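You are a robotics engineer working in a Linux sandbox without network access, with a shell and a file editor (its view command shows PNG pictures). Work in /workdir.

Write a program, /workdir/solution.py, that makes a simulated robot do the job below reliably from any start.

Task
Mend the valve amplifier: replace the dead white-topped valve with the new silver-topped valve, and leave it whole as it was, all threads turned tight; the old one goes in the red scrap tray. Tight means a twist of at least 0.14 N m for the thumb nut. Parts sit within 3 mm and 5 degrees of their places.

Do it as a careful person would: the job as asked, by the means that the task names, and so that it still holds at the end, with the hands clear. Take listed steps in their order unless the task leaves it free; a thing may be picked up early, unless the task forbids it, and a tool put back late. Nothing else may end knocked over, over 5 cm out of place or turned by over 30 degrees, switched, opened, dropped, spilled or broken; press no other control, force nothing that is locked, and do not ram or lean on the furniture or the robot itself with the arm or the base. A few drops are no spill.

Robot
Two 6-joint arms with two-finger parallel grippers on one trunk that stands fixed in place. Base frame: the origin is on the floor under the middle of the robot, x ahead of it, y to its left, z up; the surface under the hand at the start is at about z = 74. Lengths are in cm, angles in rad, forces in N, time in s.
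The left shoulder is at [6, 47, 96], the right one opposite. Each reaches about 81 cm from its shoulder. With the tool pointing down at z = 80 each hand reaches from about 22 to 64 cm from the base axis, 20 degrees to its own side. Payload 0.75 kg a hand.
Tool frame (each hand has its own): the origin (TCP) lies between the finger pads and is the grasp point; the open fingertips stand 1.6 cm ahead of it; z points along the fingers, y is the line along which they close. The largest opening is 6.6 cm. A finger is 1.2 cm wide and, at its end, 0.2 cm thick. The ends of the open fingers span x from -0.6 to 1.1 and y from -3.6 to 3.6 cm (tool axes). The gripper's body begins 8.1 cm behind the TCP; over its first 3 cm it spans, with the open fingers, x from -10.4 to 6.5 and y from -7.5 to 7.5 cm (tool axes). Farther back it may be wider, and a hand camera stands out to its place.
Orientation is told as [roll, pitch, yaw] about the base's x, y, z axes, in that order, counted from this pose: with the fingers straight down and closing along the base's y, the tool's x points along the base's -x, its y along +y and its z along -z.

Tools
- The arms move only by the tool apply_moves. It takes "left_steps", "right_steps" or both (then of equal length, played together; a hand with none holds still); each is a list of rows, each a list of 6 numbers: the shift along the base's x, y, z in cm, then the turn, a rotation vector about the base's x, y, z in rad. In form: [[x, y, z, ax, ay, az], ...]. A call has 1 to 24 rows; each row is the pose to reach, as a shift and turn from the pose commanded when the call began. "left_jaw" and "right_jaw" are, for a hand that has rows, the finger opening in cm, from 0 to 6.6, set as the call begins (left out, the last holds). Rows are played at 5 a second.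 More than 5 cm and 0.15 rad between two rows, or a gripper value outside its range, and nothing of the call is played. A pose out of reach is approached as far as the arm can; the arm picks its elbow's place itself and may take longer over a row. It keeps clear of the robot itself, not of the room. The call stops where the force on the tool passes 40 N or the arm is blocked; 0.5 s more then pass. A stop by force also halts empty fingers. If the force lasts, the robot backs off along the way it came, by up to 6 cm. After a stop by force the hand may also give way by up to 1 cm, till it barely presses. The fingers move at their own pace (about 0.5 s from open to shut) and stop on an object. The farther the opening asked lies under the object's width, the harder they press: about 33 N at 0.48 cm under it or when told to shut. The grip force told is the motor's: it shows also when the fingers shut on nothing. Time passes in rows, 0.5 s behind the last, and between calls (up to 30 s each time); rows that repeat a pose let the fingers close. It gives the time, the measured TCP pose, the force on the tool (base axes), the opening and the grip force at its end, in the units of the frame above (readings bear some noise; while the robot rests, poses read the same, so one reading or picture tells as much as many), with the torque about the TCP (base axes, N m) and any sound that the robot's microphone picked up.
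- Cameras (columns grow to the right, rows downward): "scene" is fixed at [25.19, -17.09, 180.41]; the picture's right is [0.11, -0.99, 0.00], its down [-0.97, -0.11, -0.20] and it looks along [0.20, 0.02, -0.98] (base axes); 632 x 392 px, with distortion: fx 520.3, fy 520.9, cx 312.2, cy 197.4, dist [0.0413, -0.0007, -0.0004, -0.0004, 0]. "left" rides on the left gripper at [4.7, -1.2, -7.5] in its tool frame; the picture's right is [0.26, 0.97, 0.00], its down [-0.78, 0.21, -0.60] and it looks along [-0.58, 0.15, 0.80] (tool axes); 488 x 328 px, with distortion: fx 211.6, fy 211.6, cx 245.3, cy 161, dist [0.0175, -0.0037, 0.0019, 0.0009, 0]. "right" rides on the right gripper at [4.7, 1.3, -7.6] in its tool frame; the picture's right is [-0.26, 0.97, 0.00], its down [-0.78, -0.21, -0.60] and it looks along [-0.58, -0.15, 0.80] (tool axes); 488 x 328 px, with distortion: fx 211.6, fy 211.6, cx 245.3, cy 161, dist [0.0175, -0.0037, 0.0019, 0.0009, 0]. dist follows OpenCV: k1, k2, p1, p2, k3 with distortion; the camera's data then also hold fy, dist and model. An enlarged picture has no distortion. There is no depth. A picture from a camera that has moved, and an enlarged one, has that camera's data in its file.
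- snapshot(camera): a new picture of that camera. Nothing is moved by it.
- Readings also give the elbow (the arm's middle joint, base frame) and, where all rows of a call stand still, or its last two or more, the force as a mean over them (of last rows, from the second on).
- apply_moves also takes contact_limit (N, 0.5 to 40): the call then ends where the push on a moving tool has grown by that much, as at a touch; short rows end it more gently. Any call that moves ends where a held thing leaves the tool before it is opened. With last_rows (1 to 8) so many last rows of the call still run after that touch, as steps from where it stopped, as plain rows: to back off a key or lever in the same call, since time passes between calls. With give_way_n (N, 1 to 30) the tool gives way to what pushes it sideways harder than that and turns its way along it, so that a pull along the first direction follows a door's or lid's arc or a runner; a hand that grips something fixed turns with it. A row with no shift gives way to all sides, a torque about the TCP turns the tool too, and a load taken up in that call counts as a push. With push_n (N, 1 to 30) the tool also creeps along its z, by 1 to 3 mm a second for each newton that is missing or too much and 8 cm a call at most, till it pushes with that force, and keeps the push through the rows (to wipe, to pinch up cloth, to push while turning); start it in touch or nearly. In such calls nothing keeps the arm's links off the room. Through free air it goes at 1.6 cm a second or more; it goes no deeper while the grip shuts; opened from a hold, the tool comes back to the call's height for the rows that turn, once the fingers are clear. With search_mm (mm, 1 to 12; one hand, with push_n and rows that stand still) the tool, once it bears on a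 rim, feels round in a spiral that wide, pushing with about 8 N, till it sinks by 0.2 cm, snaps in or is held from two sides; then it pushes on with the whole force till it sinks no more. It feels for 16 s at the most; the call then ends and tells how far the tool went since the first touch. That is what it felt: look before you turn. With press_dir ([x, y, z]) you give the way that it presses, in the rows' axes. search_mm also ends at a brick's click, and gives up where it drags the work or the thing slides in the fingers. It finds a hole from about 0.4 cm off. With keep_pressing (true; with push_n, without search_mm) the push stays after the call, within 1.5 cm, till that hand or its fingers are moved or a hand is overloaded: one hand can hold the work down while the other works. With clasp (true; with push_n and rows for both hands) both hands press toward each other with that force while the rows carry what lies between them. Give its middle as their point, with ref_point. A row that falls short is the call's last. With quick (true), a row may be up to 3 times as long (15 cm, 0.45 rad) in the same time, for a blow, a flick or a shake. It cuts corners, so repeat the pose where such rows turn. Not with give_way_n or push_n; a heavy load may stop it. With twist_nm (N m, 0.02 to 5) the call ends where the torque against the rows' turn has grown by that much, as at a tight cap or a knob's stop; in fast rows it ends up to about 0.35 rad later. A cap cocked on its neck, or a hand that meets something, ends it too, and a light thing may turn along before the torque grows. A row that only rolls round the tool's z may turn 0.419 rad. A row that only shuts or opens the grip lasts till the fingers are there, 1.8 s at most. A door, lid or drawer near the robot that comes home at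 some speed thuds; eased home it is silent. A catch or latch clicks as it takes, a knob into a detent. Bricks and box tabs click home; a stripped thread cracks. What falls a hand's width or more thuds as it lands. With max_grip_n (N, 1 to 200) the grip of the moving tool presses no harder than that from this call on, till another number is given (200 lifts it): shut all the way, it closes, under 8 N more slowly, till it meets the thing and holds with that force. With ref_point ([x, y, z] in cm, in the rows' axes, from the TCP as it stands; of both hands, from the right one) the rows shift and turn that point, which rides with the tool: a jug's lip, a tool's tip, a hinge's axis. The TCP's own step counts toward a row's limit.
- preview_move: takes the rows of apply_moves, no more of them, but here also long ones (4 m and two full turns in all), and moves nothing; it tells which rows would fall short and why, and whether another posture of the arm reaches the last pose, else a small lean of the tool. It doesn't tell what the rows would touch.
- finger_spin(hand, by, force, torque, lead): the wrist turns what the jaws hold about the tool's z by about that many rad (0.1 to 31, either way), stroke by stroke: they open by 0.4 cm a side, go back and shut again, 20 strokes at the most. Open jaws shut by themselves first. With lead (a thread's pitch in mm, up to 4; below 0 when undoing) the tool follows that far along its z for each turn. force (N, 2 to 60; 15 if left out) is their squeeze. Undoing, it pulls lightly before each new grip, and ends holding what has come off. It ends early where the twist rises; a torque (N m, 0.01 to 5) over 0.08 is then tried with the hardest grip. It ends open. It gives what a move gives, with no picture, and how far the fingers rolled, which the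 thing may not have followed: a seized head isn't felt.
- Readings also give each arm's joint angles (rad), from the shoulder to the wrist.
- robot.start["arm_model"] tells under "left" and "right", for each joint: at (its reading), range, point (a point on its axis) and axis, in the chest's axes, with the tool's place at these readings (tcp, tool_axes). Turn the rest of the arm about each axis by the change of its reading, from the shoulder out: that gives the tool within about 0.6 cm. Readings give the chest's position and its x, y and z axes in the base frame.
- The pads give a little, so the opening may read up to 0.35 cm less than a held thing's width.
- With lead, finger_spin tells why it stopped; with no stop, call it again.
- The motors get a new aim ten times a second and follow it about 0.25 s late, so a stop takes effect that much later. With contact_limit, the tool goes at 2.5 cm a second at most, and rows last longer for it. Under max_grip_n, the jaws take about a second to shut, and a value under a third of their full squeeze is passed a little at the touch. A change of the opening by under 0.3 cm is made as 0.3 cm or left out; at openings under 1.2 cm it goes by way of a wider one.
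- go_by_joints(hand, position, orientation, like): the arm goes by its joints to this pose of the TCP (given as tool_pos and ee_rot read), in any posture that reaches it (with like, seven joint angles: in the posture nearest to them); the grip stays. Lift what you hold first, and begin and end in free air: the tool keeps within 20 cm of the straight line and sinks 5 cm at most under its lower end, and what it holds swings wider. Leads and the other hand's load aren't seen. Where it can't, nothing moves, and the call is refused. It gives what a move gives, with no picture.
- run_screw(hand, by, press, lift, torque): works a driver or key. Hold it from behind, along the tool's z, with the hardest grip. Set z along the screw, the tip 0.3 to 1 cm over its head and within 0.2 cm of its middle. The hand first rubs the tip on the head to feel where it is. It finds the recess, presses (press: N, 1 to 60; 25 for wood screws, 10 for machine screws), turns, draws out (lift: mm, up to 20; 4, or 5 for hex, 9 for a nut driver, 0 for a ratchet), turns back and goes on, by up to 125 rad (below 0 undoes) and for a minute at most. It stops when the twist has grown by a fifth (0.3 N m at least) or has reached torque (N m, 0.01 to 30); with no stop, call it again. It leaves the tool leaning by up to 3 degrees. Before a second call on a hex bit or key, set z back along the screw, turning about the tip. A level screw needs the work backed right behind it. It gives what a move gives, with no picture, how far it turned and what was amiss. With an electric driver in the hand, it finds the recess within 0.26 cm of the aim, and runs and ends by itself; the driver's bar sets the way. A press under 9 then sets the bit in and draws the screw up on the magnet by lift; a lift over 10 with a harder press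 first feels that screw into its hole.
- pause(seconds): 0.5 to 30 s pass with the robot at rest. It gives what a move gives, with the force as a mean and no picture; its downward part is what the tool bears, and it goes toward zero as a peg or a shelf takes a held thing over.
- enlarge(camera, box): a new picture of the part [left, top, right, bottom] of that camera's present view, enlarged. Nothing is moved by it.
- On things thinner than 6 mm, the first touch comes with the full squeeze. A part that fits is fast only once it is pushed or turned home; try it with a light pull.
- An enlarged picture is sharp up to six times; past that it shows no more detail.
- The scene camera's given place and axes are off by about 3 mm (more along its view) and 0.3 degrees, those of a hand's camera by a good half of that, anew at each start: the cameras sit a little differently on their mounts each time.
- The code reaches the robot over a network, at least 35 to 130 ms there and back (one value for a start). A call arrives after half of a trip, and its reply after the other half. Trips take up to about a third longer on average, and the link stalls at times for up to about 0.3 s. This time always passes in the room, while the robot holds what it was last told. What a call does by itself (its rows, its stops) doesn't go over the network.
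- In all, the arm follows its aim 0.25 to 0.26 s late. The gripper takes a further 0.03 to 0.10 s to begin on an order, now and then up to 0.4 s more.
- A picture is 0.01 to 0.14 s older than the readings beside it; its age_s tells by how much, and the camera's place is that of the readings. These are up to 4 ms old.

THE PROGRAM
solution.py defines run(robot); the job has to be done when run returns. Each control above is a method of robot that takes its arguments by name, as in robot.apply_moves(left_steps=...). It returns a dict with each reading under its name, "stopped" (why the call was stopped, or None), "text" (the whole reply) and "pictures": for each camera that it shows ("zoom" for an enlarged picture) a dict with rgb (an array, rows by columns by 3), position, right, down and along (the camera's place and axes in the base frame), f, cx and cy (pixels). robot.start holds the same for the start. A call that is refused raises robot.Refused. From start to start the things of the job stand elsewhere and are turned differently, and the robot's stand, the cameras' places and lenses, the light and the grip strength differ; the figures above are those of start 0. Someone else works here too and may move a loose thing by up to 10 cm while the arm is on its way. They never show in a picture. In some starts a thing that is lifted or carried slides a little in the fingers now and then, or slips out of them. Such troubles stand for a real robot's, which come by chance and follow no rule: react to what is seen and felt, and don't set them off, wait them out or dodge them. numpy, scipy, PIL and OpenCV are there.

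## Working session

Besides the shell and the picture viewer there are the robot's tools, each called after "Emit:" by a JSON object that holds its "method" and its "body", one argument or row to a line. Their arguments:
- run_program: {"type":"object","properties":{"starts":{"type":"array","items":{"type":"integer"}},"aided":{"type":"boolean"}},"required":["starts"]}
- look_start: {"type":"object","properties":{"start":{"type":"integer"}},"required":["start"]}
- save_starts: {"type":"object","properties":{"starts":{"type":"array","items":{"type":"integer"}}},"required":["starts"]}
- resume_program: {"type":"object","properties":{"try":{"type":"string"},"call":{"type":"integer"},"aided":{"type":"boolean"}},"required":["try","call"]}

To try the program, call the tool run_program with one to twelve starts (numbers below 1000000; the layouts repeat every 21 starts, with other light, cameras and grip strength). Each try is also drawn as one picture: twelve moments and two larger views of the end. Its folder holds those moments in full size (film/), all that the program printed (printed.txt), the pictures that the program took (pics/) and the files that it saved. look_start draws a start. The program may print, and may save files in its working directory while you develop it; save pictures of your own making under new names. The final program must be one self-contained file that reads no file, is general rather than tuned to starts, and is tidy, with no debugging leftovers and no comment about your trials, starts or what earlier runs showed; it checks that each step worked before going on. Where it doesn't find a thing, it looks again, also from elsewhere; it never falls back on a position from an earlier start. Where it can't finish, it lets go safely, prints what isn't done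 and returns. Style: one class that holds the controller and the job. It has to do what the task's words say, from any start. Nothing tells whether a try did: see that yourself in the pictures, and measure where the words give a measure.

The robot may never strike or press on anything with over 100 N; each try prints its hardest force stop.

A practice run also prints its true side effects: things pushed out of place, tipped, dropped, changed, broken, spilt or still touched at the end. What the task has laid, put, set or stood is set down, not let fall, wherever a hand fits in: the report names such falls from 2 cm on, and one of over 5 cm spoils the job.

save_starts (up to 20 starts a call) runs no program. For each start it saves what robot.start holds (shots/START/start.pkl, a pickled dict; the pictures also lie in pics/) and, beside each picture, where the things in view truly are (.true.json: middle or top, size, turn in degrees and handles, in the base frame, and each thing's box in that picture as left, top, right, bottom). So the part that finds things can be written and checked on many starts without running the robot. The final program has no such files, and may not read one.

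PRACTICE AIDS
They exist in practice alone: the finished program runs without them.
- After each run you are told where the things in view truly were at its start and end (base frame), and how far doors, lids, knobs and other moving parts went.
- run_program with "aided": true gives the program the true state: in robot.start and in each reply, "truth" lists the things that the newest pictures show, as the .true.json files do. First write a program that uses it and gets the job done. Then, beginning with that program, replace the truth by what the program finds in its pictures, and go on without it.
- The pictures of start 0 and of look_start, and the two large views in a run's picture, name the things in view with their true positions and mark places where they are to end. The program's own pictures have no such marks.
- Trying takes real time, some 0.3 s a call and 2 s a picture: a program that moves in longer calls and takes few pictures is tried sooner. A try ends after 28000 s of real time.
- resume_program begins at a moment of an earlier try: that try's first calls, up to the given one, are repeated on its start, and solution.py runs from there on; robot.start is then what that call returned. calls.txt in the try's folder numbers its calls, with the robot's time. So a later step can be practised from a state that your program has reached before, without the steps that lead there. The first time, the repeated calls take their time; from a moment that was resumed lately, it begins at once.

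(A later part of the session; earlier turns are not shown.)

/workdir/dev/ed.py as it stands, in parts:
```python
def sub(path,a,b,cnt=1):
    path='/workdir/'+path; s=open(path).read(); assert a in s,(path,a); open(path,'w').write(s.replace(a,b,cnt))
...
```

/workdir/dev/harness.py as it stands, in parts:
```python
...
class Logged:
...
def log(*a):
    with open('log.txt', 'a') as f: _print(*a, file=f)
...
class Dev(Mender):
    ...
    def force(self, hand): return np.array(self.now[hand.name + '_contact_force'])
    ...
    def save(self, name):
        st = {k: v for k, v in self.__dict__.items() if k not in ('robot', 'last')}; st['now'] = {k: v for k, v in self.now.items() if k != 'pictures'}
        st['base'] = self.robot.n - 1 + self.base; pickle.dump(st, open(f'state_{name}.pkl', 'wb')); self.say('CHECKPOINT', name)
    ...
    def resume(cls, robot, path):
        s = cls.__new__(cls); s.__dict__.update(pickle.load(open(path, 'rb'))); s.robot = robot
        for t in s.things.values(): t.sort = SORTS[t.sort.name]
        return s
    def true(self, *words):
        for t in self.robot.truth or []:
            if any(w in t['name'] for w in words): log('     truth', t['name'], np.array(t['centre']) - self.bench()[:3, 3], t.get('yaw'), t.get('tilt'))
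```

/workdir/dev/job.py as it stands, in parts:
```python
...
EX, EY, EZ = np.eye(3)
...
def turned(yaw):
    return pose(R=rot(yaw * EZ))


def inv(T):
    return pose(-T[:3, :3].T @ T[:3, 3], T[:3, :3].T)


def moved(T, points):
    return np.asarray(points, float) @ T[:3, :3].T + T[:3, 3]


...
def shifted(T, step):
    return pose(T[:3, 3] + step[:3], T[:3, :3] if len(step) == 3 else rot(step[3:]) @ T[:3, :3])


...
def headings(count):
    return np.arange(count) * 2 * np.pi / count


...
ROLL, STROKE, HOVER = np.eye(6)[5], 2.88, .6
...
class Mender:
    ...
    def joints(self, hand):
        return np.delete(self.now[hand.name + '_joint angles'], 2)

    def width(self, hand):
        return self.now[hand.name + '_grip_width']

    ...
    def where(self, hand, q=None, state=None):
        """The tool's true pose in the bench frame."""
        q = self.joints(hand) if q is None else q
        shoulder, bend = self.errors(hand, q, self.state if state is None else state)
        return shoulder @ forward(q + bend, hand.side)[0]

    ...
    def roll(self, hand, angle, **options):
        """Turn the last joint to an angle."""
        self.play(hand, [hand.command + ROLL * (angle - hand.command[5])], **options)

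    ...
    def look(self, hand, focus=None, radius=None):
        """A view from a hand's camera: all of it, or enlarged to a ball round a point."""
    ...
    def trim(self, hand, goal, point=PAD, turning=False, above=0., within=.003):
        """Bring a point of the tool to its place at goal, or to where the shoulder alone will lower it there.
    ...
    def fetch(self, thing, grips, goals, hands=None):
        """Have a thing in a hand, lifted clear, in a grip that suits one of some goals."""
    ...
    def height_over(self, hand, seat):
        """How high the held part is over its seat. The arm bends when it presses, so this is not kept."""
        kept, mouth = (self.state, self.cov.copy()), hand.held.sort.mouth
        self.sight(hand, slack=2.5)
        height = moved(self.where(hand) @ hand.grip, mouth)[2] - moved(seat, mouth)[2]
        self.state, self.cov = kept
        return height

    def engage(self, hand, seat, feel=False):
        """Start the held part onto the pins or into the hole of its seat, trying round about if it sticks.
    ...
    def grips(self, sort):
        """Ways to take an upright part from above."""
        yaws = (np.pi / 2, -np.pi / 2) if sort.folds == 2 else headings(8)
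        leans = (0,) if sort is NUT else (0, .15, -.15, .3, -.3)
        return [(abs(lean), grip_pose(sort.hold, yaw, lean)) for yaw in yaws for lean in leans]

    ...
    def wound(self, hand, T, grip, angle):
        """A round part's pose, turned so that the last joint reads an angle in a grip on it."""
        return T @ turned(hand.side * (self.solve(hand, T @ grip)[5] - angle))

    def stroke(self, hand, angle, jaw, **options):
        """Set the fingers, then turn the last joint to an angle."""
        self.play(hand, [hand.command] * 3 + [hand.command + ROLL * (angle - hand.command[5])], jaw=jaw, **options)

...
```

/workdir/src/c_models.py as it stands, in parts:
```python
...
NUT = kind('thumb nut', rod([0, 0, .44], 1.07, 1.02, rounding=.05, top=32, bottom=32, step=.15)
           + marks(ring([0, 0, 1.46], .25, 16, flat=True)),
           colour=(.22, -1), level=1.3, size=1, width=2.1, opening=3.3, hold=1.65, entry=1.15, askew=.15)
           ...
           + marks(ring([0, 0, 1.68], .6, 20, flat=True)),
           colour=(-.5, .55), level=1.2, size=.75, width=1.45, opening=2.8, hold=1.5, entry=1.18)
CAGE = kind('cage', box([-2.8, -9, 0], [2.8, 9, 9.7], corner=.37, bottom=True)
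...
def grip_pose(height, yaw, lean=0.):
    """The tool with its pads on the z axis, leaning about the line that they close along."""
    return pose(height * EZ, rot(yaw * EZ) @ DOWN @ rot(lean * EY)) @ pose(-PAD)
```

```bash
cd /workdir; cat src/f_sensing.py src/g_handling.py
```

```text
    # -------------------------------------------------------------------------------------------- seeing

    def look(self, hand, focus=None, radius=None):
        """A view from a hand's camera: all of it, or enlarged to a ball round a point."""
        T, corners = self.where(hand) @ hand.mount, np.r_[0, 0, hand.size]
        if focus is not None:
            ahead = moved(inv(T), focus)
            half = np.clip(radius * hand.f / max(ahead[2], 1) / hand.size[1], 1 / 12, 1 / 2) * hand.size
            middle = np.clip(project(hand, ahead), half, hand.size - half)
            corners = np.r_[middle - half, middle + half]
        reply = self.robot.enlarge(camera=hand.name, box=[round(corner) for corner in corners])
        return make_view(reply['pictures']['zoom'], T, hand.cast)

    def screens(self, hand, held=True):
        """What of the robot, and of its load, may hide things from a hand's camera."""
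        T = self.where(hand)
        screens = [(shape(finger_solids(self.width(hand))), T), (shape(self.other_hand(hand)), pose())]
        return screens + [(hand.held.sort.shape, T @ hand.grip)] if held and hand.held else screens

    def calibrate(self, hand):
        """Find where the camera sits on the hand, from the fingers in its picture."""
        T = self.where(hand)
        view = self.look(hand, moved(T, EZ), 3.5)
        cov = np.diag([.17, .17, .17, .002, .002, .002]) ** 2
        found = match(finger_edges(self.width(hand)), T, cov, view, about=hand.mount[:3, 3])
        if found.score > .5:
            hand.mount = inv(found.T) @ view.T
        return found

    def locate(self, hand, views, slack=1.):
        """Learn where a hand is from how the amplifier and the block show in its views."""
        believed, origin = self.where(hand), np.zeros(3)

        def apparent(state):
            return offset(believed @ inv(self.where(hand, state=state)), pose(), origin)

        self.cov[42:, 42:] += np.diag([.01, .01, 0, .0007]) ** 2
        H = np.array([apparent(self.state + 1e-4 * change) / 1e-4 for change in np.eye(46)]).T
        S = H @ self.cov @ H.T + np.diag([.03, .03, .03, .001, .001, .001]) ** 2
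        pieces, screens = list(CHASSIS), self.screens(hand)
        for thing in self.things.values():
            if thing.T is not None and (thing.fitted or thing.sort is BLOCK):
                pieces += placed(thing.sort.shape.pieces, thing.T)
            elif thing.T is not None:
                screens.append((thing.sort.shape, thing.T))
        body = shape(pieces)
        found = match(body, pose(), S * slack ** 2, views[0], screens)
        if len(views) > 1:
            found = fit(body, pose(), 4 * S * slack ** 2, views, screens, start=found.T)
        found.good = found.score > .42 and found.support > 25
        if found.good:
            gain = self.cov @ H.T @ np.linalg.inv(S)
            after = np.linalg.inv(np.linalg.inv(found.cov) + np.linalg.inv(S) * (1 - .25 / slack ** 2))
            self.cov = self.cov - gain @ (S - after) @ gain.T
            for _ in range(3):
                remaining = self.where(hand) @ inv(believed) @ found.T
                self.state = self.state + gain @ offset(remaining, pose(), origin)
        for view in views:
            view.T = self.where(hand) @ hand.mount
        return found

    def inspect(self, hand, views):
        """Measure how the held part sits in the fingers: about as it was taken, unless it has clearly slid."""
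        sort, T, fingers = hand.held.sort, self.where(hand), self.screens(hand, held=False)
        pad, fits = moved(inv(hand.taken), PAD), []
        for shifts, pitch in ([.12, .025, .08], .015), ([.5, .025, .9], .12):
            cov = doubt(hand.taken, shifts, [.005, pitch, .005])
            found = match(sort.shape, T @ hand.taken, cov, views[-1], fingers, pad, tries=600)
            fits.append(fit(sort.shape, T @ hand.taken, 4 * cov, views, fingers, pad, (3, 3), found.T))
        slid = fits[1].score > fits[0].score + .07
        found = fits[int(slid)]
        found.good = found.score > .35
        if found.good:
            hand.grip = inv(T) @ found.T
            hand.taken = hand.grip if slid else hand.taken
        return found

    def sight(self, hand, focus=None, radius=3., slack=1.):
        """Look, all round and closely at a point, and learn where the hand and what it holds are."""
        views = [self.look(hand)] + ([] if focus is None else [self.look(hand, focus, radius)])
        self.locate(hand, views, slack)
        if hand.held:
            self.inspect(hand, views)
        return views

    def spot(self, hand, thing, view, spread=.35, height=.04):
        """Measure a thing that should be near its known place. One that rests on something keeps its height."""
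        sort, screens = thing.sort, self.screens(hand) + [(self.scene(without=thing), pose())]
        cov = doubt(thing.T, [spread, spread, height], [height / 10, height / 10, spread / 6 if sort.folds else .001])
        found = match(sort.shape, thing.T, cov, view, screens, sort.middle, tries=600)
        found.good = found.score > .38
        if found.good and not thing.fitted:
            step = np.r_[moved(found.T, sort.middle) - moved(thing.T, sort.middle), gap(found.T, thing.T)[3:]]
            axes = np.kron(np.eye(2), thing.T[:3, :3].T)
            thing.T = nudged(thing.T, axes @ (step * [1, 1, 0, 0, 0, 1]), sort.middle) if height < .1 else found.T
        return found

    def seek(self, hand, thing, view, centre, radius):
        """Look closely at each patch of a thing's colour that a view shows within a square."""
        sort, screens = thing.sort, self.screens(hand) + [(self.scene(without=thing), pose())]
        for patch in patches(sort, view, screens, centre, radius)[:3]:
            found = recognise(sort, self.look(hand, patch, 1.7 * sort.span + 1), screens, patch)
            if found.score > .42 and found.support > 30:
                thing.T = settled(found.T, sort)
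                return True
        return False

    def lookouts(self, hand):
        """Poses from which a hand's camera sees the table in front of the robot."""
        return [self.in_front(x, -y * hand.side, 108, 0, lean)
                for x, y, lean in ((33, 14, .12), (33, 14, -.15), (35, 36, -.15), (35, 36, .15))]

    def find_amplifier(self, hand):
        for k in range(len(self.lookouts(hand))):
            self.travel(hand, self.lookouts(hand)[k], jaw=6.6)
            view, screens = self.look(hand), self.screens(hand)
            bench = self.bench()
            for patch in patches(AMPLIFIER, view, screens, view.T[:2, 3] + [20, 0], 36)[:3]:
                found, kept = recognise(AMPLIFIER, view, screens, patch, slack=7), (self.state.copy(), self.cov.copy())
                if found.score > .4 and found.support > 50:
                    T = bench @ found.T
                    self.state[42:] = T[0, 3], T[1, 3], 0, np.arctan2(T[1, 0], T[0, 0])
                    self.cov[42:, 42:] = np.diag([3, 3, .5, .1]) ** 2
                    if self.locate(hand, [self.look(hand)]).score > .62:
                        return
                    self.state, self.cov = kept
        raise Trouble('the amplifier was not found')

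    def find(self, hand, thing):
        """Look for a thing on the table: round where it was last, then from one lookout after another."""
        middle = moved(inv(self.bench()), [42, -20 * hand.side, 74])
        places = [(lookout, middle, 30) for lookout in self.lookouts(hand)]
        if thing.last is not None:
            above = [pose(thing.last * [1, 1, 0] + 22 * EZ) @ grip_pose(0, yaw) for yaw in (0, 2, -2)]
            places = [(T, thing.last, 16) for T in above if within_range(self.solve(hand, T))] + places
        for lookout, centre, radius in [(None, middle if thing.last is None else thing.last, 30)] + places:
            if lookout is not None:
                self.travel(hand, lookout, jaw=6.6)
            if self.seek(hand, thing, self.sight(hand)[0], centre, radius):
                return
        raise Trouble(f'the {thing.name} was not found')

    # ------------------------------------------------------------------------------------------ handling

    def trim(self, hand, goal, point=PAD, turning=False, above=0., within=.003):
        """Bring a point of the tool to its place at goal, or to where the shoulder alone will lower it there.

        The wrist makes small corrections; for a large one, or one in height, the arm comes down anew.
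        """
        weights, bias, free = np.diag([1, 1, 1, 0, 0, 20 * turning]), 0, [1, 3, 4, 5]
        for tries_left in range(6, -1, -1):
            T, change = self.where(hand), np.zeros(6)
            J = np.kron(np.eye(2), self.bench()[:3, :3].T) @ jacobian(self.joints(hand), hand.side, point)
            miss = np.r_[moved(goal, point) - moved(T, point), gap(goal, T)[3:]]
            change[free] = np.linalg.lstsq(weights @ J[:, free], weights @ miss, rcond=.002)[0]
            leaning = norm(gap(self.where(hand, self.solve(hand, goal)), shifted(T, J @ change))[3:5])
            change[1], low = 0, miss[2] + above
            coarse = abs(low) > .3 or np.abs(change[3:5]).max() > .03 or leaning > .04
            if not tries_left or not coarse and np.abs(change).max() < within:
                break
            if coarse and tries_left > 2:
                bias = np.clip(bias + .6 * low, -.6, .6)
                aim = shifted(goal, (above + bias) * EZ)
                aim = shifted(aim, (moved(goal, point) - moved(self.where(hand, self.solve(hand, goal)), point)))
                self.glide(hand, shifted(aim, 1.2 * EZ))
                self.glide(hand, aim, .5)
            else:
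                self.inch(hand, np.clip(change, -.03, .03), rows=1)
        if norm(miss[:3] + above * EZ) > .7 + above / 2:
            raise Trouble(f'the {hand.name} hand does not get to its place')

    def lower(self, hand, depth, point):
        """Lower a point of the tool by the shoulder alone."""
        change = np.eye(6)[1] * -depth / jacobian(self.joints(hand), hand.side, point)[2, 1]
        self.inch(hand, change, rows=int(abs(depth) / .3) + 1)

    def press(self, hand, goal, force):
        """Aim at a pose and as far beyond it, downward, as gives a force there."""
        q = self.solve(hand, goal)
        torques = -force * jacobian(q, hand.side, PAD)[2]
        hand.way = np.where(COMPLIANCE > 0, np.sign(torques), hand.way)
        command = q + lag(q, hand.side, hand.way) + COMPLIANCE * torques
        self.play(hand, np.linspace(hand.command, command, 5)[1:])

    def headroom(self, thing, T):
        """How far above a grip the fingertips are well clear of the thing."""
        top = (moved(thing.T, thing.sort.points[:, :3])[:, 2] + thing.sort.points[:, 3]).max()
        return top - moved(T, 1.68 * EZ)[2] + 1.8

    def approach(self, hand, thing, grip, spread=.4, height=.04):
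        """Put the open fingers round a thing, after a look at it from just above."""
        sort, room = thing.sort, self.headroom(thing, thing.T @ grip)
        self.travel(hand, shifted(thing.T @ grip, room * EZ), jaw=sort.opening)
        views = self.sight(hand, moved(thing.T, sort.middle), sort.span + 1.5)
        if not self.spot(hand, thing, views[1], .1 if thing.fitted else spread, height).good and not thing.fitted:
            self.lose(thing, thing.T)
        self.glide(hand, shifted(thing.T @ grip, (room - 1) * EZ))
        self.glide(hand, thing.T @ grip, .8)
        self.trim(hand, thing.T @ grip, moved(inv(grip), NUT.middle) if sort is NUT else PAD)

    def lose(self, thing, T):
        thing.T, thing.last, thing.fitted = None, moved(T, thing.sort.middle), False
        raise Trouble(f'the {thing.name} is not where it was')

    def check_grip(self, hand, thing):
        if abs(self.width(hand) - thing.sort.width) > .35:
            raise Trouble(f'the fingers do not hold the {thing.name}')

    def grasp(self, hand, thing, grip):
        """Shut the fingers on a thing; they centre it and square it to their faces."""
        self.set_jaw(hand, 0)
        self.check_grip(hand, thing)
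        astray = offset(inv(self.where(hand)) @ thing.T @ grip, pose(), PAD)
        hand.taken = hand.grip = nudged(pose(), astray * [1, 0, 1, 0, 1, 0], PAD) @ inv(grip)
        hand.held, thing.T = thing, None

    def fetch(self, thing, grips, goals, hands=None):
        """Have a thing in a hand, lifted clear, in a grip that suits one of some goals."""
        hands = hands or self.hands
        if thing.T is None and not any(hand.held is thing for hand in self.hands):
            self.find(hands[0], thing)
        plan = self.plan(thing, grips, goals, hands)
        if plan.cost == np.inf:
            raise Trouble(f'there is no good grip for the {thing.name}')
        hand = self.use(plan.hand)
        if not hand.held:
            self.approach(hand, thing, plan.grip)
            self.grasp(hand, thing, plan.grip)
            self.rise(hand, thing.sort.entry + .5, .4)
            self.rise(hand, (thing.sort.guided - thing.sort.entry) * thing.fitted + 1.5)
            thing.fitted = False
        return hand, plan.goal

    def use(self, hand):
        """Get the other hand out of this one's way."""
        other = self.left if hand is self.right else self.right
        if -other.side * moved(self.bench(), self.where(other)[:3, 3])[1] < 36:
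            self.stand_by(other)
        return hand

    def release(self, hand, T):
        """Let go of the held thing, which now stands at T, and draw back to where the camera sees it."""
        thing = hand.held
        self.set_jaw(hand, thing.sort.opening)
        hand.held, thing.T = None, T
        self.rise(hand, self.headroom(thing, self.where(hand)))
        views = self.sight(hand, moved(T, thing.sort.middle), thing.sort.span + 1.5)
        if not self.spot(hand, thing, views[1], .1 if thing.fitted else .3).good:
            self.lose(thing, T)

    def set_down(self, hand, goal):
        self.travel(hand, shifted(goal @ inv(hand.grip), 2.5 * EZ))
        self.sight(hand)
        self.glide(hand, shifted(goal @ inv(hand.grip), .6 * EZ))
        self.glide(hand, shifted(goal @ inv(hand.grip), -.2 * EZ), .3)
        self.release(hand, goal)

    def height_over(self, hand, seat):
        """How high the held part is over its seat. The arm bends when it presses, so this is not kept."""
        kept, mouth = (self.state, self.cov.copy()), hand.held.sort.mouth
        self.sight(hand, slack=2.5)
        height = moved(self.where(hand) @ hand.grip, mouth)[2] - moved(seat, mouth)[2]
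        self.state, self.cov = kept
        return height

    def engage(self, hand, seat, feel=False):
        """Start the held part onto the pins or into the hole of its seat, trying round about if it sticks.

        With feel it is twisted till its pins drop in. Gives the seat, turned as the part then is.
        """
        sort = hand.held.sort
        focus, keyed = moved(seat, sort.mouth + sort.entry * EZ), sort.folds == 2

        def over(height):
            return shifted(seat, height * EZ) @ inv(hand.grip)

        self.travel(hand, over(sort.guided + 2.4))
        self.sight(hand, focus, sort.span + 2)
        self.glide(hand, over(sort.guided + 1.4))
        for aside in np.vstack([np.zeros((3, 3)), .13 * circle(6)[[0, 3, 1, 4, 2, 5]], .25 * circle(6)]):
            self.glide(hand, over(sort.entry + 1.4))
            self.glide(hand, over(sort.entry + HOVER), .4)
            self.sight(hand, focus, sort.span + 2)
            point = moved(hand.grip, sort.mouth)
            self.trim(hand, shifted(over(sort.entry), aside), point, keyed, above=HOVER)
            self.lower(hand, moved(self.where(hand), point)[2] - focus[2] + .8, point)
            if feel:
                self.twist_in(hand, point)
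            if self.height_over(hand, seat) < sort.entry - .4:
                return seat @ turned(0 if keyed else gap(self.where(hand) @ hand.grip, seat)[5])
        raise Trouble(f'the {hand.held.name} does not go onto its seat')

    def twist_in(self, hand, point):
        """Turn a valve that bears on its pins, by one pin's spacing at the most, till it sinks."""
        start, way = moved(self.where(hand), point)[2], -np.sign(hand.command[5])
        for _ in range(9):
            if moved(self.where(hand), point)[2] < min(start - .25, SOCKET_Z - .2):
                return self.lower(hand, .5, point)
            self.roll(hand, hand.command[5] + .1 * way)

    def push_home(self, hand, seat, force):
        """Press the engaged part down onto its seat, and see that it is there."""
        for share in (.3, .7, 1):
            self.press(hand, seat @ inv(hand.grip), share * force)
        height = self.height_over(hand, seat)
        self.press(hand, shifted(seat, height * EZ) @ inv(hand.grip), 0)
        if height > .45:
            raise Trouble(f'the {hand.held.name} does not go home')
```

```bash
cd /workdir; cat src/h_job.py; cat dev/harness.py; cat dev/build.sh dev/brief.sh dev/ed.py
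```

```text
    # ----------------------------------------------------------------------------------------------- job

    def survey(self):
        """Calibrate the cameras and find the amplifier, the block, the new valve and the tray."""
        for hand in self.left, self.right:
            self.stand_by(hand)
            self.calibrate(hand)
        self.find_amplifier(self.right)
        self.find(self.right, self.things['block'])
        self.find(self.right, self.things['new valve'])
        self.use(self.left)
        self.travel(self.left, self.lookouts(self.left)[0])
        self.find(self.left, self.things['tray'])

    def stand_valve(self):
        """Pick the new valve up slantwise and stand it in the block, where it can be taken from above."""
        valve, block = self.things['new valve'], self.things['block']
        grips = [(3 * (slant - .95), grip_pose(3.3, 0, -slant)) for slant in (.95, 1.1, 1.25)]
        goals = [(0, block.T @ pose(BLOCK_Z * EZ) @ turned(yaw)) for yaw in headings(24)]
        hand, seat = self.fetch(valve, grips, goals, [self.right])
        seat = self.engage(hand, seat)
        self.glide(hand, shifted(seat, -.1 * EZ) @ inv(hand.grip), .3)
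        self.release(hand, seat)

    def grips(self, sort):
        """Ways to take an upright part from above."""
        yaws = (np.pi / 2, -np.pi / 2) if sort.folds == 2 else headings(8)
        leans = (0,) if sort is NUT else (0, .15, -.15, .3, -.3)
        return [(abs(lean), grip_pose(sort.hold, yaw, lean)) for yaw in yaws for lean in leans]

    def park(self, name, spot):
        """Take a part off the amplifier and stand it on the table."""
        thing = self.things[name]
        self.set_down(*self.fetch(thing, self.grips(thing.sort), self.parking(thing, spot)))

    def wound(self, hand, T, grip, angle):
        """A round part's pose, turned so that the last joint reads an angle in a grip on it."""
        return T @ turned(hand.side * (self.solve(hand, T @ grip)[5] - angle))

    def stroke(self, hand, angle, jaw, **options):
        """Set the fingers, then turn the last joint to an angle."""
        self.play(hand, [hand.command] * 3 + [hand.command + ROLL * (angle - hand.command[5])], jaw=jaw, **options)

    def undo(self, name, spot):
        """Spin a thumb nut off its stud and stand it on the table."""
        nut, grip = self.things[name], grip_pose(NUT.hold, 0)
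        if nut.fitted:
            hand = self.use(self.plan(nut, self.grips(NUT), self.parking(nut, spot), self.hands).hand)
            end = hand.side * STROKE
            nut.T = self.wound(hand, nut.T, grip, end)
            self.approach(hand, nut, grip)
            for count in range(1, 14):
                self.stroke(hand, -end, 0)
                self.check_grip(hand, nut)
                nut.T = self.wound(hand, shifted(nut.seat, min(.5, .07 * count) * EZ), grip, -end)
                if count >= 9 and self.comes_off(hand, nut, grip):
                    break
                self.stroke(hand, end, NUT.opening)
                self.trim(hand, self.wound(hand, nut.T, grip, end) @ grip, moved(inv(grip), NUT.middle), within=.008)
            else:
                raise Trouble(f'the {name} does not come off')
        self.park(name, spot)

    def comes_off(self, hand, nut, grip):
        """Pull lightly at a nut in the fingers, and keep it if it follows."""
        seat = nut.T
        self.grasp(hand, nut, grip)
        self.lower(hand, -.9, PAD)
        if self.height_over(hand, seat) > .45:
            nut.fitted = False
            self.rise(hand, 2)
            return True
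        self.lower(hand, .9, PAD)
        hand.held, nut.T = None, seat
        return False

    def scrap(self):
        """Pull the dead valve, pass it to the left hand, and lay it in the tray."""
        valve, tray = self.things['right valve'], self.things['tray']
        right, left = self.hands
        if left.held is not valve:
            middle = moved(inv(self.bench()), [34, 2, 92])
            goals = [(0, pose(middle) @ turned(yaw) @ VALVE.rest @ turned(roll))
                     for yaw in (-1.6, -2, -2.4) for roll in headings(8)]
            hand, goal = self.fetch(valve, self.grips(VALVE), goals, [right])
            self.travel(right, goal @ inv(right.grip))
            self.sight(right)
            T = self.where(right) @ right.grip
            valve.T, grip = T @ turned(np.arctan2(-T[2, 1], -T[2, 0])), grip_pose(1.2, 0, -1.8)
            self.approach(left, valve, grip, .6, .4)
            self.grasp(left, valve, grip)
            self.set_jaw(right, 5)
            right.held = None
            self.glide(right, self.where(right) @ pose(-7 * EZ), 1.5)
            self.stand_by(right)
        lying = [pose([0, 0, .4]) @ turned(yaw) @ pose(-1.85 * EX) @ VALVE.rest for yaw in (np.pi / 2, -np.pi / 2)]
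        self.travel(left, pose(tray.T[:3, 3] + 16 * EZ) @ grip_pose(0, -np.pi / 2))
        if not self.spot(left, tray, self.sight(left)[0], .5).good:
            self.lose(tray, tray.T)
        self.set_down(*self.fetch(valve, [], [(0, tray.T @ T) for T in lying], [left]))

    def refit(self, name, seat, force):
        """Take a part from the table and push it home on its seat."""
        thing = self.things[name]
        goals = [(0, seat @ turned(yaw)) for yaw in headings(2 if thing.sort.folds == 2 else 8)]
        hand, seat = self.fetch(thing, self.grips(thing.sort), goals)
        seat = self.engage(hand, seat, feel=thing.sort is VALVE)
        self.push_home(hand, seat, force)
        thing.fitted = True
        self.release(hand, seat)

    def recover(self):
        """After a trouble, note what has left the fingers, and get the hands clear."""
        for hand in self.hands:
            if hand.held and abs(self.width(hand) - hand.held.sort.width) > .5:
                hand.held.last, hand.held.fitted, hand.held = self.where(hand)[:3, 3], False, None

    def attempt(self, step, *arguments):
        for tries_left in range(3, -1, -1):
            try:
                return step(*arguments)
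            except Trouble as trouble:
                print('Trouble:', trouble)
                self.recover()
                if not tries_left:
                    raise

    def steps(self):
        seat = {name: thing.seat for name, thing in self.things.items()}
        return [('find the things', self.survey),
                ('stand the new valve up', self.stand_valve),
                ('undo the right nut', self.undo, 'right nut', (-12, -21)),
                ('undo the left nut', self.undo, 'left nut', (-12, -16)),
                ('lift the cage off', self.park, 'cage', (-17, 2)),
                ('pull the right cap', self.park, 'right cap', (-17, -18)),
                ('pull the left cap', self.park, 'left cap', (-17, -23)),
                ('lift the retainer off', self.park, 'retainer', (-12, -33)),
                ('put the dead valve in the tray', self.scrap),
                ('plug the new valve in', self.refit, 'new valve', seat['right valve'], 20),
                ('put the retainer back', self.refit, 'retainer', seat['retainer'], 4),
                ('push the left cap on', self.refit, 'left cap', seat['left cap'], 20),
                ('push the right cap on', self.refit, 'right cap', seat['right cap'], 20),
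                ('put the cage back', self.refit, 'cage', seat['cage'], 4)]


# ================================================================ development harness
import pickle, time, sys, os
np.set_printoptions(precision=2, suppress=True, linewidth=200)
SORTS = {k.name: k for k in (NUT, CAP, CAGE, RETAINER, VALVE, BLOCK, TRAY, AMPLIFIER)}
class Logged:
    def __init__(s, robot):
        s.r = robot; s.start = robot.start; s.Refused = robot.Refused; s.f = open('log.pkl', 'wb'); s.n = 0; s.truth = None
        s.put('start', {}, robot.start)
    def put(s, name, k, r):
        r = dict(r); r.pop('pictures', None)
        pickle.dump((s.n, name, k, r), s.f); s.f.flush(); s.n += 1
    def note(s, **k):
        pickle.dump((s.n - 1, 'note', k, {}), s.f); s.f.flush()
    def __getattr__(s, name):
        def f(**k):
            r = getattr(s.r, name)(**k); s.put(name, k, r)
            if name == 'enlarge': s.truth = r.get('truth')
            if r.get('heard'): log('     heard:', r['heard'], 'call', s.n - 1)
            if r.get('stopped') or 'out of reach' in r['text']:
                log('     STOPPED:', r['stopped'], [l for l in r['text'].split('\n') if not l.startswith(('left_', 'right_', 'chest'))])
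            return r
        return f
def draw(view, items, colours=((0, 255, 0), (255, 0, 255), (0, 255, 255))):
    im = np.ascontiguousarray(view.rgb[:, :, ::-1]).copy()
    for (body, T, screens), c in zip(items, colours):
        for u in outline(body, T, view, screens).pixels: cv2.circle(im, (int(u[0] * 8), int(u[1] * 8)), 4, c, -1, cv2.LINE_AA, 3)
    return im
_make_view = make_view
def make_view(picture, T, cast):
    v = _make_view(picture, T, cast); v.rgb = picture['rgb']; return v
_print = print; LOG = []; STRICT = False
def log(*a):
    with open('log.txt', 'a') as f: _print(*a, file=f)
_recognise = recognise
def recognise(sort, view, screens, *a, **k):
    t = time.time(); f = _recognise(sort, view, screens, *a, **k)
    if hasattr(view, 'nv') and not hasattr(view, 'T0'):
        log(f'  v{view.nv} recognise {sort.name} {f.score:.2f}', *((f.T[:3, 3], f.T[:3, 2], f'n{f.support:.0f}') if f.score else ()), f'{time.time()-t:.1f}s')
        if f.score: cv2.imwrite(f's{view.nv:03d}.jpg', draw(view, [(sort.shape, f.T, screens)]))
    return f
class Dev(Mender):
    nv = 0; base = 0
    def say(self, *a): log(f'[{self.now["time"]:.0f}s c{self.robot.n - 1 + self.base}]', *a)
    def look(self, hand, focus=None, radius=None):
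        v = super().look(hand, focus, radius); v.nv = self.nv; self.nv += 1; self.last = v
        cv2.imwrite(f'v{v.nv:03d}.png', v.rgb[:, :, ::-1])
        self.robot.note(nv=v.nv, view=hand.name, T=v.T, tool=self.where(hand), w=self.width(hand), f=v.f, c=v.c, cast=v.cast, bench=self.bench(), mount=hand.mount,
                        held=hand.held and hand.held.name, grip=hand.grip, things={n: (t.sort.name, t.T, t.fitted) for n, t in self.things.items()})
        return v
    def calibrate(self, hand):
        m = hand.mount; f = super().calibrate(hand); log('  mount', hand.name, f'{f.score:.2f}', hand.mount[:3, 3] - m[:3, 3]); return f
    def locate(self, hand, views, *a, **k):
        before = self.where(hand); t = time.time(); f = super().locate(hand, views, *a, **k); d = gap(inv(f.T) @ before, before)
        log(f'  v{views[0].nv} locate {hand.name[0]} {f.score:.2f} n{f.support:.0f} far {f.surprise*2:.1f}', d[:3], np.degrees(d[3:]).round(1), '' if f.good else 'BAD')
        for v in views:
            self.robot.note(nv=v.nv, Tfit=v.T, score=f.score, good=f.good)
            cv2.imwrite(f'd{v.nv:03d}.jpg', draw(v, [(self.scene(), pose() if f.good else f.T, self.screens(hand))]))
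        return f
    def spot(self, hand, thing, view, *a, **k):
        T = thing.T; f = super().spot(hand, thing, view, *a, **k); d = gap(f.T, T)
        log(f'  v{view.nv} spot {thing.name} {f.score:.2f} n{f.support:.0f}', f.T[:3, 3], 'by', d[:3], np.degrees(d[3:]).round(1), '' if f.good else 'BAD')
        cv2.imwrite(f'p{view.nv:03d}.jpg', draw(view, [(thing.sort.shape, f.T, self.screens(hand))]))
        return f
    def inspect(self, hand, views, *a, **k):
        f = super().inspect(hand, views, *a, **k); d = offset(inv(self.where(hand)) @ f.T @ inv(hand.taken), pose(), PAD)
        log(f'  v{views[-1].nv} inspect {hand.held.name} {f.score:.2f} n{f.support:.0f}', d[:3], np.degrees(d[3:]).round(1), '' if f.good else 'BAD')
        cv2.imwrite(f'i{views[-1].nv:03d}.jpg', draw(views[-1], [(hand.held.sort.shape, f.T, self.screens(hand, False)), (self.scene(), pose(), self.screens(hand))]))
        return f
    def force(self, hand): return np.array(self.now[hand.name + '_contact_force'])
    def plan(self, thing, *a, **k):
        t = time.time(); p = super().plan(thing, *a, **k)
        self.say('plan', thing.name, f'{p.cost:.2f} {time.time()-t:.1f}s', *((p.hand.name, self.solve(p.hand, thing.T @ p.grip) if thing.T is not None else '', '->', p.goal[:3, 3], self.solve(p.hand, p.goal @ p.grip)) if p.cost < np.inf else ()))
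        return p
    def trim(self, hand, goal, point=PAD, *a, **k):
        e = lambda: moved(self.where(hand), point) - moved(goal, point); a0 = e(); n = self.robot.n; super().trim(hand, goal, point, *a, **k)
        log('  trim', a0, '->', e(), np.degrees(gap(self.where(hand), goal)[3:]).round(1), self.robot.n - n, 'calls')
    def grasp(self, hand, thing, *a, **k):
        try: return super().grasp(hand, thing, *a, **k)
        finally: self.say('grasp', thing.name, self.width(hand), self.force(hand))
    def height_over(self, hand, seat):
        m = hand.held.sort.mouth; j = moved(self.where(hand) @ hand.grip, m) - moved(seat, m); h = super().height_over(hand, seat)
        self.say(f'height {hand.held.name} seen {h:.2f} joints', j, 'force', self.force(hand)); return h
    def release(self, hand, T):
        self.say('release', hand.held.name, 'off', gap(self.where(hand) @ hand.grip, T)[:3], 'force', self.force(hand)); return super().release(hand, T)
    def recover(self):
        import traceback; self.say('RECOVER', traceback.format_exc().strip().split('\n')[-1]); super().recover()
    def attempt(self, step, *a):
        if STRICT: return step(*a)
        return super().attempt(step, *a)
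    def go(self, first, last=99):
        for k, (label, step, *a) in list(enumerate(self.steps()))[first:last]:
            self.say(f'==== {k} {label}'); self.attempt(step, *a); self.save(str(k + 1))
    def save(self, name):
        st = {k: v for k, v in self.__dict__.items() if k not in ('robot', 'last')}; st['now'] = {k: v for k, v in self.now.items() if k != 'pictures'}
        st['base'] = self.robot.n - 1 + self.base; pickle.dump(st, open(f'state_{name}.pkl', 'wb')); self.say('CHECKPOINT', name)
    @classmethod
    def resume(cls, robot, path):
        s = cls.__new__(cls); s.__dict__.update(pickle.load(open(path, 'rb'))); s.robot = robot
        for t in s.things.values(): t.sort = SORTS[t.sort.name]
        return s
    def true(self, *words):
        for t in self.robot.truth or []:
            if any(w in t['name'] for w in words): log('     truth', t['name'], np.array(t['centre']) - self.bench()[:3, 3], t.get('yaw'), t.get('tilt'))
#!/bin/bash
# build.sh [experiment file]: dev solution = sources + harness + experiment
cd /workdir; cat src/[a-h]_*.py > dev/job.py; cat dev/job.py dev/harness.py > dev/devjob.py
if [ -n "$1" ]; then cat dev/devjob.py $1 > solution.py; python3 -m py_compile solution.py; fi
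#!/bin/bash
# brief.sh run [pattern]: log without the routine good fits
awk '!( ($2=="locate" && $NF!="BAD") || ($2=="recognise") || /CHECKPOINT/ )' /workdir/runs/$1/log.txt | sed 's/  */ /g; s/\[ /[/g; s/ \]/]/g' | cut -c1-150
def sub(path,a,b,cnt=1):
    path='/workdir/'+path; s=open(path).read(); assert a in s,(path,a); open(path,'w').write(s.replace(a,b,cnt))
def cut(path,a,b,new):
    path='/workdir/'+path; s=open(path).read(); i=s.index(a); j=s.index(b,i) if b else len(s); open(path,'w').write(s[:i]+new+s[j:])
A,B,C,D,E,F,G,H=['src/'+n+'.py' for n in 'a_geometry b_shapes c_models d_vision e_control f_sensing g_handling h_job'.split()]
HAR='dev/harness.py'
```

```bash
cd /workdir; cat src/d_vision.py; grep CHECKPOINT runs/024_start16/log.txt; ls runs
```

```text
# ------------------------------------------------------------------------------------------------ vision
# A view is an undistorted picture with its focal length f, its centre c, its colour cast and the camera's
# pose T. Screens are pairs of a shape and its pose that may hide what is looked for.

def camera_pose(picture):
    axes = np.c_[picture['right'], picture['down'], picture['along']]
    return pose(picture['position'], Rotation.from_matrix(axes).as_matrix())


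def make_view(picture, T, cast):
    return Record(image=cv2.GaussianBlur(picture['rgb'].astype(np.float32), (0, 0), .7), f=picture['f'],
                  c=np.array([picture['cx'], picture['cy']]), T=T, cast=cast, maps={})


def project(view, points):
    return points[..., :2] / np.maximum(points[..., 2:], .5) * view.f + view.c


def in_sight(view, points, screens, margin=3):
    """Which points lie within the picture and behind no screen."""
    ahead = moved(inv(view.T), points)
    pixels = project(view, ahead)
    inside = (pixels > margin) & (pixels < np.array(view.image.shape[1::-1]) - 1 - margin)
    seen = (ahead[:, 2] > 1) & inside.all(1)
    for body, T in screens:
        seen[seen] = ~hidden(body, moved(inv(T), points[seen]), moved(inv(T), view.T[:3, 3]), .02)
    return seen


def outline(body, T, view, screens=(), margin=3):
    """The edge samples of a shape that a view should show, with their pixels, normals and weights."""
    M = inv(view.T) @ T
    eye, E = inv(M)[:3, 3], body.edges
    point, tangent, first, second, radius = E[:, :3], E[:, 3:6], E[:, 6:9], E[:, 9:12], E[:, 12:13]
    sight, middle = unit(point - eye), unit(first + second)
    a, b, along = (first * sight).sum(1), (second * sight).sum(1), (tangent * sight).sum(1)
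    side = ~first.any(1)
    rim, fold = side | (a * b < 0), (a < -.08) & (b < -.08) & (E[:, 13] > 0)
    out = unit(np.cross(tangent, sight))
    out *= np.where(side | ((out * middle).sum(1) > 0), 1, -1)[:, None]
    sine = np.clip(radius / norm(np.cross(point - eye, tangent), axis=1, keepdims=True), -.9, .9)
    out = out * np.sqrt(1 - sine ** 2) - sine * unit(sight - tangent * along[:, None])
    point = point + radius * np.where(rim[:, None], out, middle)
    keep = np.flatnonzero((rim | fold) & (np.abs(along) < .97))
    keep = keep[in_sight(view, moved(T, point[keep]), screens, margin)]
    keep = keep[~hidden(body, point[keep], eye, -.03, E[keep, 15])]
    ahead = moved(M, point[keep])
    pixels = project(view, ahead)
    run = (project(view, ahead + .01 * tangent[keep] @ M[:3, :3].T) - pixels) / .01
    return Record(points=point[keep], pixels=pixels, normals=unit(run) @ [[0, 1], [-1, 0]],
                  weights=np.minimum(1, (norm(run, axis=1) * E[keep, 14] / 3) ** 2))


def crossings(view, edge, reach):
    """Where the three clearest edges cross each sample's normal, and how clear they are."""
    steps = np.arange(-reach - 2, reach + 3.)
    across = edge.normals[:, None, None] * steps[:, None]
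    along = (edge.normals @ [[0, 1], [-1, 0]])[:, None, None] * np.array([-2, 0, 2])[:, None, None]
    pixels = (edge.pixels[:, None, None] + across + along).astype(np.float32).reshape(len(across), -1, 2)
    profile = cv2.remap(view.image, pixels, None, cv2.INTER_LINEAR, borderMode=cv2.BORDER_REPLICATE)
    profile = profile.reshape(len(across), 3, -1, 3).mean(1)
    slope = norm(profile[:, 2:] - profile[:, :-2], axis=2)
    a, b, c = slope[:, :-2], slope[:, 1:-1], slope[:, 2:]
    power = np.where((b >= a) & (b > c), b / (10 + .06 * norm(profile[:, 2:-2], axis=2)), 0)
    place = steps[2:-2] + np.clip(.5 * (a - c) / np.minimum(a - 2 * b + c, -1e-6), -.5, .5)
    best = np.argsort(-power, axis=1)[:, :3]
    power = np.take_along_axis(power, best, 1)
    return np.take_along_axis(place, best, 1), np.where(power > .35, power ** 2 / (1 + power ** 2), 0)


def fit(body, guess, cov, views, screens=(), about=np.zeros(3), reaches=(6, 3), start=None):
    """Pull a shape onto the edges of some views. The score is the share of its outline that is found."""
    T, prior = guess if start is None else start, np.linalg.inv(cov)
    for reach in reaches:
        rows = []
        for view in views:
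            edge, M = outline(body, T, view, screens), inv(view.T) @ T
            if len(edge.points):
                ahead = moved(M, edge.points)
                pull = np.c_[edge.normals, -(edge.normals * ahead[:, :2]).sum(1) / ahead[:, 2]]
                pull = pull * (view.f / ahead[:, 2:]) @ M[:3, :3]
                rows.append((np.c_[pull, np.cross(edge.points - about, pull)], edge.weights[:, None],
                             *crossings(view, edge, reach)))
        if not rows:
            return Record(T=T, cov=cov, score=0, support=0, surprise=0)
        J, weights, place, power = map(np.vstack, zip(*rows))
        strayed, step = offset(T, guess, about), np.zeros(6)
        for blur in np.geomspace(reach * .6, max(.6, reach * .15), 8):
            match = power * np.exp(-.5 * ((place - (J @ step)[:, None]) / blur) ** 2)
            match *= weights / (match.sum(1, keepdims=True) + .08) / (4 * max(blur, 1) ** 2)
            information = J.T @ (J * match.sum(1, keepdims=True)) + prior
            step = np.linalg.solve(information, J.T @ (match * place).sum(1) - prior @ strayed)
        T = nudged(T, step, about)
    found = (weights * power * np.exp(-.5 * ((place - (J @ step)[:, None]) / 1.2) ** 2)).max(1).sum()
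    strayed = offset(T, guess, about)
    return Record(T=T, cov=np.linalg.inv(information), score=found / (weights.sum() + 2), support=weights.sum(),
                  surprise=np.sqrt(strayed @ prior @ strayed))


def edge_maps(view, blur):
    """For twelve directions, how much nearer each pixel is to such an edge than its surroundings are."""
    if blur not in view.maps:
        image = cv2.GaussianBlur(view.image, (0, 0), .8)
        gx, gy = cv2.Sobel(image, cv2.CV_32F, 1, 0) / 4, cv2.Sobel(image, cv2.CV_32F, 0, 1) / 4
        xx, xy, yy = (gx * gx).sum(2), (gx * gy).sum(2), (gy * gy).sum(2)
        power = (xx + yy) / (8 + .05 * norm(image, axis=2)) ** 2
        angle, maps = .5 * np.arctan2(2 * xy, xx - yy), []
        for k in range(12):
            near = (power / (1 + power) * np.cos(angle - k * np.pi / 12) ** 24).astype(np.float32)
            near = cv2.GaussianBlur(cv2.dilate(near, np.ones((blur | 1, blur | 1), np.uint8)), (0, 0), blur * .6)
            maps.append(np.pad(near - .7 * cv2.GaussianBlur(near, (0, 0), blur * 2.5), 1))
        view.maps[blur] = np.array(maps)
    return view.maps[blur]


def rate(view, edge, T, steps, about, blur):
    """How well an outline, nudged by each of many steps, lies on the view's edges."""
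    pick = np.linspace(0, len(edge.points) - 1, min(200, len(edge.points))).astype(int)
    M, (height, width) = inv(view.T) @ T, view.image.shape[:2]
    turns = (M[:3, :3] @ Rotation.from_rotvec(steps[:, 3:]).as_matrix()).transpose(0, 2, 1)
    pixels = project(view, (edge.points[pick] - about) @ turns + moved(M, about + steps[:, :3])[:, None]) + 1.5
    angle = np.arctan2(edge.normals[pick, 1], edge.normals[pick, 0]) + (steps[:, 3:] @ M[2, :3])[:, None]
    values = edge_maps(view, blur)[np.round(angle * 12 / np.pi).astype(int) % 12,
                                   np.clip(pixels[..., 1], 0, height + 1).astype(int),
                                   np.clip(pixels[..., 0], 0, width + 1).astype(int)]
    return values @ edge.weights[pick] / (edge.weights[pick].sum() + 2)


def match(body, guess, cov, view, screens=(), about=np.zeros(3), tries=1200):
    """Like fit, but from the best of many poses drawn round the guess, so as not to stick on a wrong edge."""
    edge, starts = outline(body, guess, view, screens, margin=-30), [guess]
    if len(edge.points) >= 12:
        spread, random = np.linalg.cholesky(cov).T, np.random.default_rng(0)
        draws = random.normal(size=(tries, 6)) * 1.3
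        for blur, stride in zip((7, 7, 4, 4, 2, 2), .35 * .7 ** np.arange(6)):
            merit = rate(view, edge, guess, draws @ spread, about, blur) - .004 * (draws ** 2).sum(1)
            best = draws[np.argsort(-merit)[:50]]
            jitter = random.normal(size=(300, 6)) * random.uniform(.2, 1, (300, 1)) * stride
            draws = np.vstack([best, np.repeat(best, 6, axis=0) + jitter])
        starts += [nudged(guess, draw @ spread, about) for draw in best[[0, 10, 40]]]
    fits = [fit(body, guess, cov * 4, [view], screens, about, (5, 3), start) for start in starts]
    return max(fits, key=lambda found: found.score - .005 * found.surprise ** 2)


def chroma(rgb):
    """The logarithms of red and blue over green."""
    logs = np.log(rgb + 10.)
    return logs[..., ::2] - logs[..., 1:2]


def colour_cast(rgb):
    """The chroma of a picture that shows mostly the grey table and the black fingers."""
    pixels = rgb.reshape(-1, 3)
    return np.median(chroma(pixels[pixels.sum(1) > pixels.sum(1).mean()]), axis=0)


def tint(view, points, colour):
    """How much of a colour, or of darkness, a view shows at some points: up to 1, below 0 if far too much."""
    pixels = np.round(project(view, moved(inv(view.T), points))).astype(int)
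    rgb = view.image[pixels[:, 1], pixels[:, 0]]
    if colour is None:
        return np.clip(1.6 - 2 * rgb.sum(1) / np.percentile(view.image[::4, ::4].sum(2), 70), 0, 1)
    colour = np.array(colour) / np.dot(colour, colour)
    along, across = ((chroma(rgb) - view.cast) @ np.c_[colour, colour @ [[0, 1], [-1, 0]]]).T
    return np.clip(along, 0, 1) * np.exp(-(across / (.35 * np.maximum(along, .6))) ** 2) - 2 * np.clip(along - 2.3, 0, 1)


def doubt(T, shifts, turns):
    """A covariance for a part at T, in its own axes, from spreads along and about the outer axes."""
    axes = np.kron(np.eye(2), T[:3, :3])
    return axes.T @ np.diag(np.r_[shifts, turns] ** 2) @ axes


def settled(T, sort):
    """The nearest pose in which a thing rests on the table."""
    R = T[:3, :3] @ sort.rest[:3, :3].T
    flat = turned(np.arctan2(R[1, 0] - R[0, 1], R[0, 0] + R[1, 1])) @ sort.rest
    return shifted(flat, (moved(T, sort.middle) - moved(flat, sort.middle)) * [1, 1, 0])


def patches(sort, view, screens, centre, radius):
    """Where, within a square on the table, a view shows a thing's colour; the clearest first."""
    step = max(.3, sort.size / 4)
    grid = square(radius, step) + [centre[0], centre[1], sort.level]
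    seen, heat = in_sight(view, grid, screens), np.zeros(len(grid), np.float32)
    heat[seen] = tint(view, grid[seen], sort.colour)
    heat = cv2.GaussianBlur(heat.reshape(round(len(grid) ** .5), -1), (0, 0), .6 * sort.size / step)
    peaks = np.flatnonzero((heat == cv2.dilate(heat, np.ones((9, 9), np.uint8))) & (heat > .2))
    return grid[peaks[np.argsort(-heat.flat[peaks])]]


def recognise(sort, view, screens, patch, slack=1):
    """The best fit of a thing that rests on the table at a patch; slack widens its height and tilt."""
    offsets, rated = square(sort.size * 1.2, sort.size * .15), []
    blur = int(np.clip(.2 * sort.size * view.f / norm(view.T[:3, 3] - patch), 2, 7))
    for yaw in np.arange(0, 2 * np.pi / sort.folds, np.pi / 18) if sort.folds else [0]:
        T = pose(patch * [1, 1, 0]) @ turned(yaw) @ sort.rest
        edge = outline(sort.shape, T, view, screens)
        if len(edge.points) >= 12:
            merit = rate(view, edge, T, np.c_[offsets @ T[:3, :3], 0 * offsets], np.zeros(3), blur)
            rated.append((merit.max(), shifted(T, offsets[merit.argmax()])))
    spreads = [.2 * sort.size, .2 * sort.size, .2 * slack], [.006 * slack, .006 * slack, .08 if sort.folds else .001]
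    fits = [match(sort.shape, T, doubt(T, *spreads), view, screens, sort.middle, tries=600)
            for _, T in sorted(rated, key=lambda item: -item[0])[:4]]
    return max(fits, key=lambda found: found.score, default=Record(score=0, support=0))


[545s c342] CHECKPOINT 10
[582s c372] CHECKPOINT 11
[623s c404] CHECKPOINT 12
[676s c450] CHECKPOINT 13
[719s c490] CHECKPOINT 14
002_start1
003_start8
004_start10
005_start10
006_start0
007_start14
007_start15
007_start6
007_start8
008_start0
008_start7
009_start13
010_start13
011_start13
012_start13
013_start13
014_start13
015_start13
016_start0
016_start12
016_start13
016_start6
017_start13
017_start16
018_start13
018_start16
019_start16
020_start16
021_start16
022_start16
023_start16
024_start16
```

```bash
cd /workdir; python3 - <<'E'
import sys; sys.path.insert(0,'dev')
from ed import *
sub(C,"width=1.45, opening=2.8","width=1.3, opening=2.8")
E
cat > /tmp/exp.py <<'E'
STRICT = True
def run(robot):
    s = Dev.resume(Logged(robot), '/workdir/runs/024_start16/state_14.pkl')
    nut, grip = s.things['right nut'], grip_pose(NUT.hold, 0)
    hand, seat = s.fetch(nut, s.grips(NUT), [(0, nut.seat @ turned(y)) for y in headings(8)])
    end = hand.side * STROKE
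    seat = s.engage(hand, s.wound(hand, nut.seat, inv(hand.grip), -end))
    s.true('nut'); s.save('a')
    tq = lambda: np.array(s.now[hand.name + '_torque']) @ s.where(hand)[:3, 2]
    s.roll(hand, end); log('torque', tq(), s.force(hand)); s.height_over(hand, seat); s.true('nut')
    hand.held, nut.T, nut.fitted = None, shifted(nut.seat, .45 * EZ), True
    for count in range(2, 11):
        s.stroke(hand, -end, NUT.opening)
        nut.T = s.wound(hand, shifted(nut.seat, max(0, .55 - .073 * count) * EZ), grip, -end)
        s.trim(hand, nut.T @ grip, moved(inv(grip), NUT.middle), within=.008)
        s.save(f'b{count}')
        s.stroke(hand, end, 0, twist_nm=.12) if count > 4 else s.stroke(hand, end, 0)
        log('stroke', count, 'torque', tq(), s.force(hand), s.width(hand), s.joints(hand)[5] - hand.command[5]); s.look(hand); s.true('nut')
E
dev/build.sh /tmp/exp.py
```

```text
(no output)
```

Emit:
{"method": "resume_program", "body": {
  "try": "024_start16",
  "call": 490,
  "aided": true
}}

```text
start 16: the program crashed; ended at 817 s after 51 calls; force stops 0; side effects: amp nut1 is still touched; picture: runs/025_start16/film.png
truly, at the start (base frame, cm): valve cage middle [45.7, -5.0, 82.6], turned -90.0 degrees; silver-topped valve middle [45.7, -2.6, 81.1], turned -90.0 degrees; silver-topped valve middle [37.1, -33.7, 75.5], turned -41.0 degrees; thumb nut middle [45.7, 2.8, 88.2], turned -90.0 degrees; thumb nut middle [45.7, -12.8, 88.2], turned -90.0 degrees; dead white-topped valve middle [45.7, -7.4, 81.1], turned -90.0 degrees; amp scrap top [46.0, 18.2, 74.4], turned -90.0 degrees; amplifier chassis middle [48.0, -5.0, 81.3], turned -90.0 degrees; red scrap tray middle [46.0, 18.2, 75.4], turned -90.0 degrees
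truly, at the end (base frame, cm): valve retainer middle [45.7, -5.0, 85.1], turned -90.0 degrees; valve cage middle [45.7, -5.1, 82.6], turned -90.0 degrees; silver-topped valve middle [45.7, -2.6, 81.1], turned -90.0 degrees; silver-topped valve middle [45.7, -7.4, 81.2], turned 0.0 degrees; thumb nut middle [33.8, 11.1, 74.7], turned -142.0 degrees; thumb nut middle [45.7, -12.8, 88.2], turned 17.0 degrees; dead white-topped valve middle [45.8, 18.4, 75.9], turned 1.0 degrees; amp scrap top [45.6, 18.2, 74.4], turned -89.0 degrees; amplifier chassis middle [47.9, -5.0, 81.3], turned -90.0 degrees; amplifier leaflet middle [73.5, -18.2, 87.3], turned -100.0 degrees; red scrap tray middle [45.6, 18.2, 75.4], turned -89.0 degrees; pickup cover middle [51.5, 51.5, 74.9], turned -90.0 degrees; cream coil middle [47.5, 64.0, 74.6], turned -86.0 degrees
Traceback (most recent call last):
  File "solution.py", line 1425, in run
    s.stroke(hand, end, 0, twist_nm=.12) if count > 4 else s.stroke(hand, end, 0)
    ~~~~~~~~^^^^^^^^^^^^^^^^^^^^^^^^^^^^
  File "solution.py", line 1202, in stroke
    self.play(hand, [hand.command] * 3 + [hand.command + ROLL * (angle - hand.command[5])], jaw=jaw, **options)
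    ~~~~~~~~~^^^^^^^^^^^^^^^^^^^^^^^^^^^^^^^^^^^^^^^^^^^^^^^^^^^^^^^^^^^^^^^^^^^^^^^^^^^^^^^^^^^^^^^^^^^^^^^^^^
  File "solution.py", line 728, in play
    raise Trouble(f'the {hand.name} arm was stopped ({self.now["stopped"] or "out of reach"})')
<run_path>.Trouble: the right arm was stopped (stopped in row 15 (right hand): the torque grew by the amount asked; the commanded pose is now the measured one)
```

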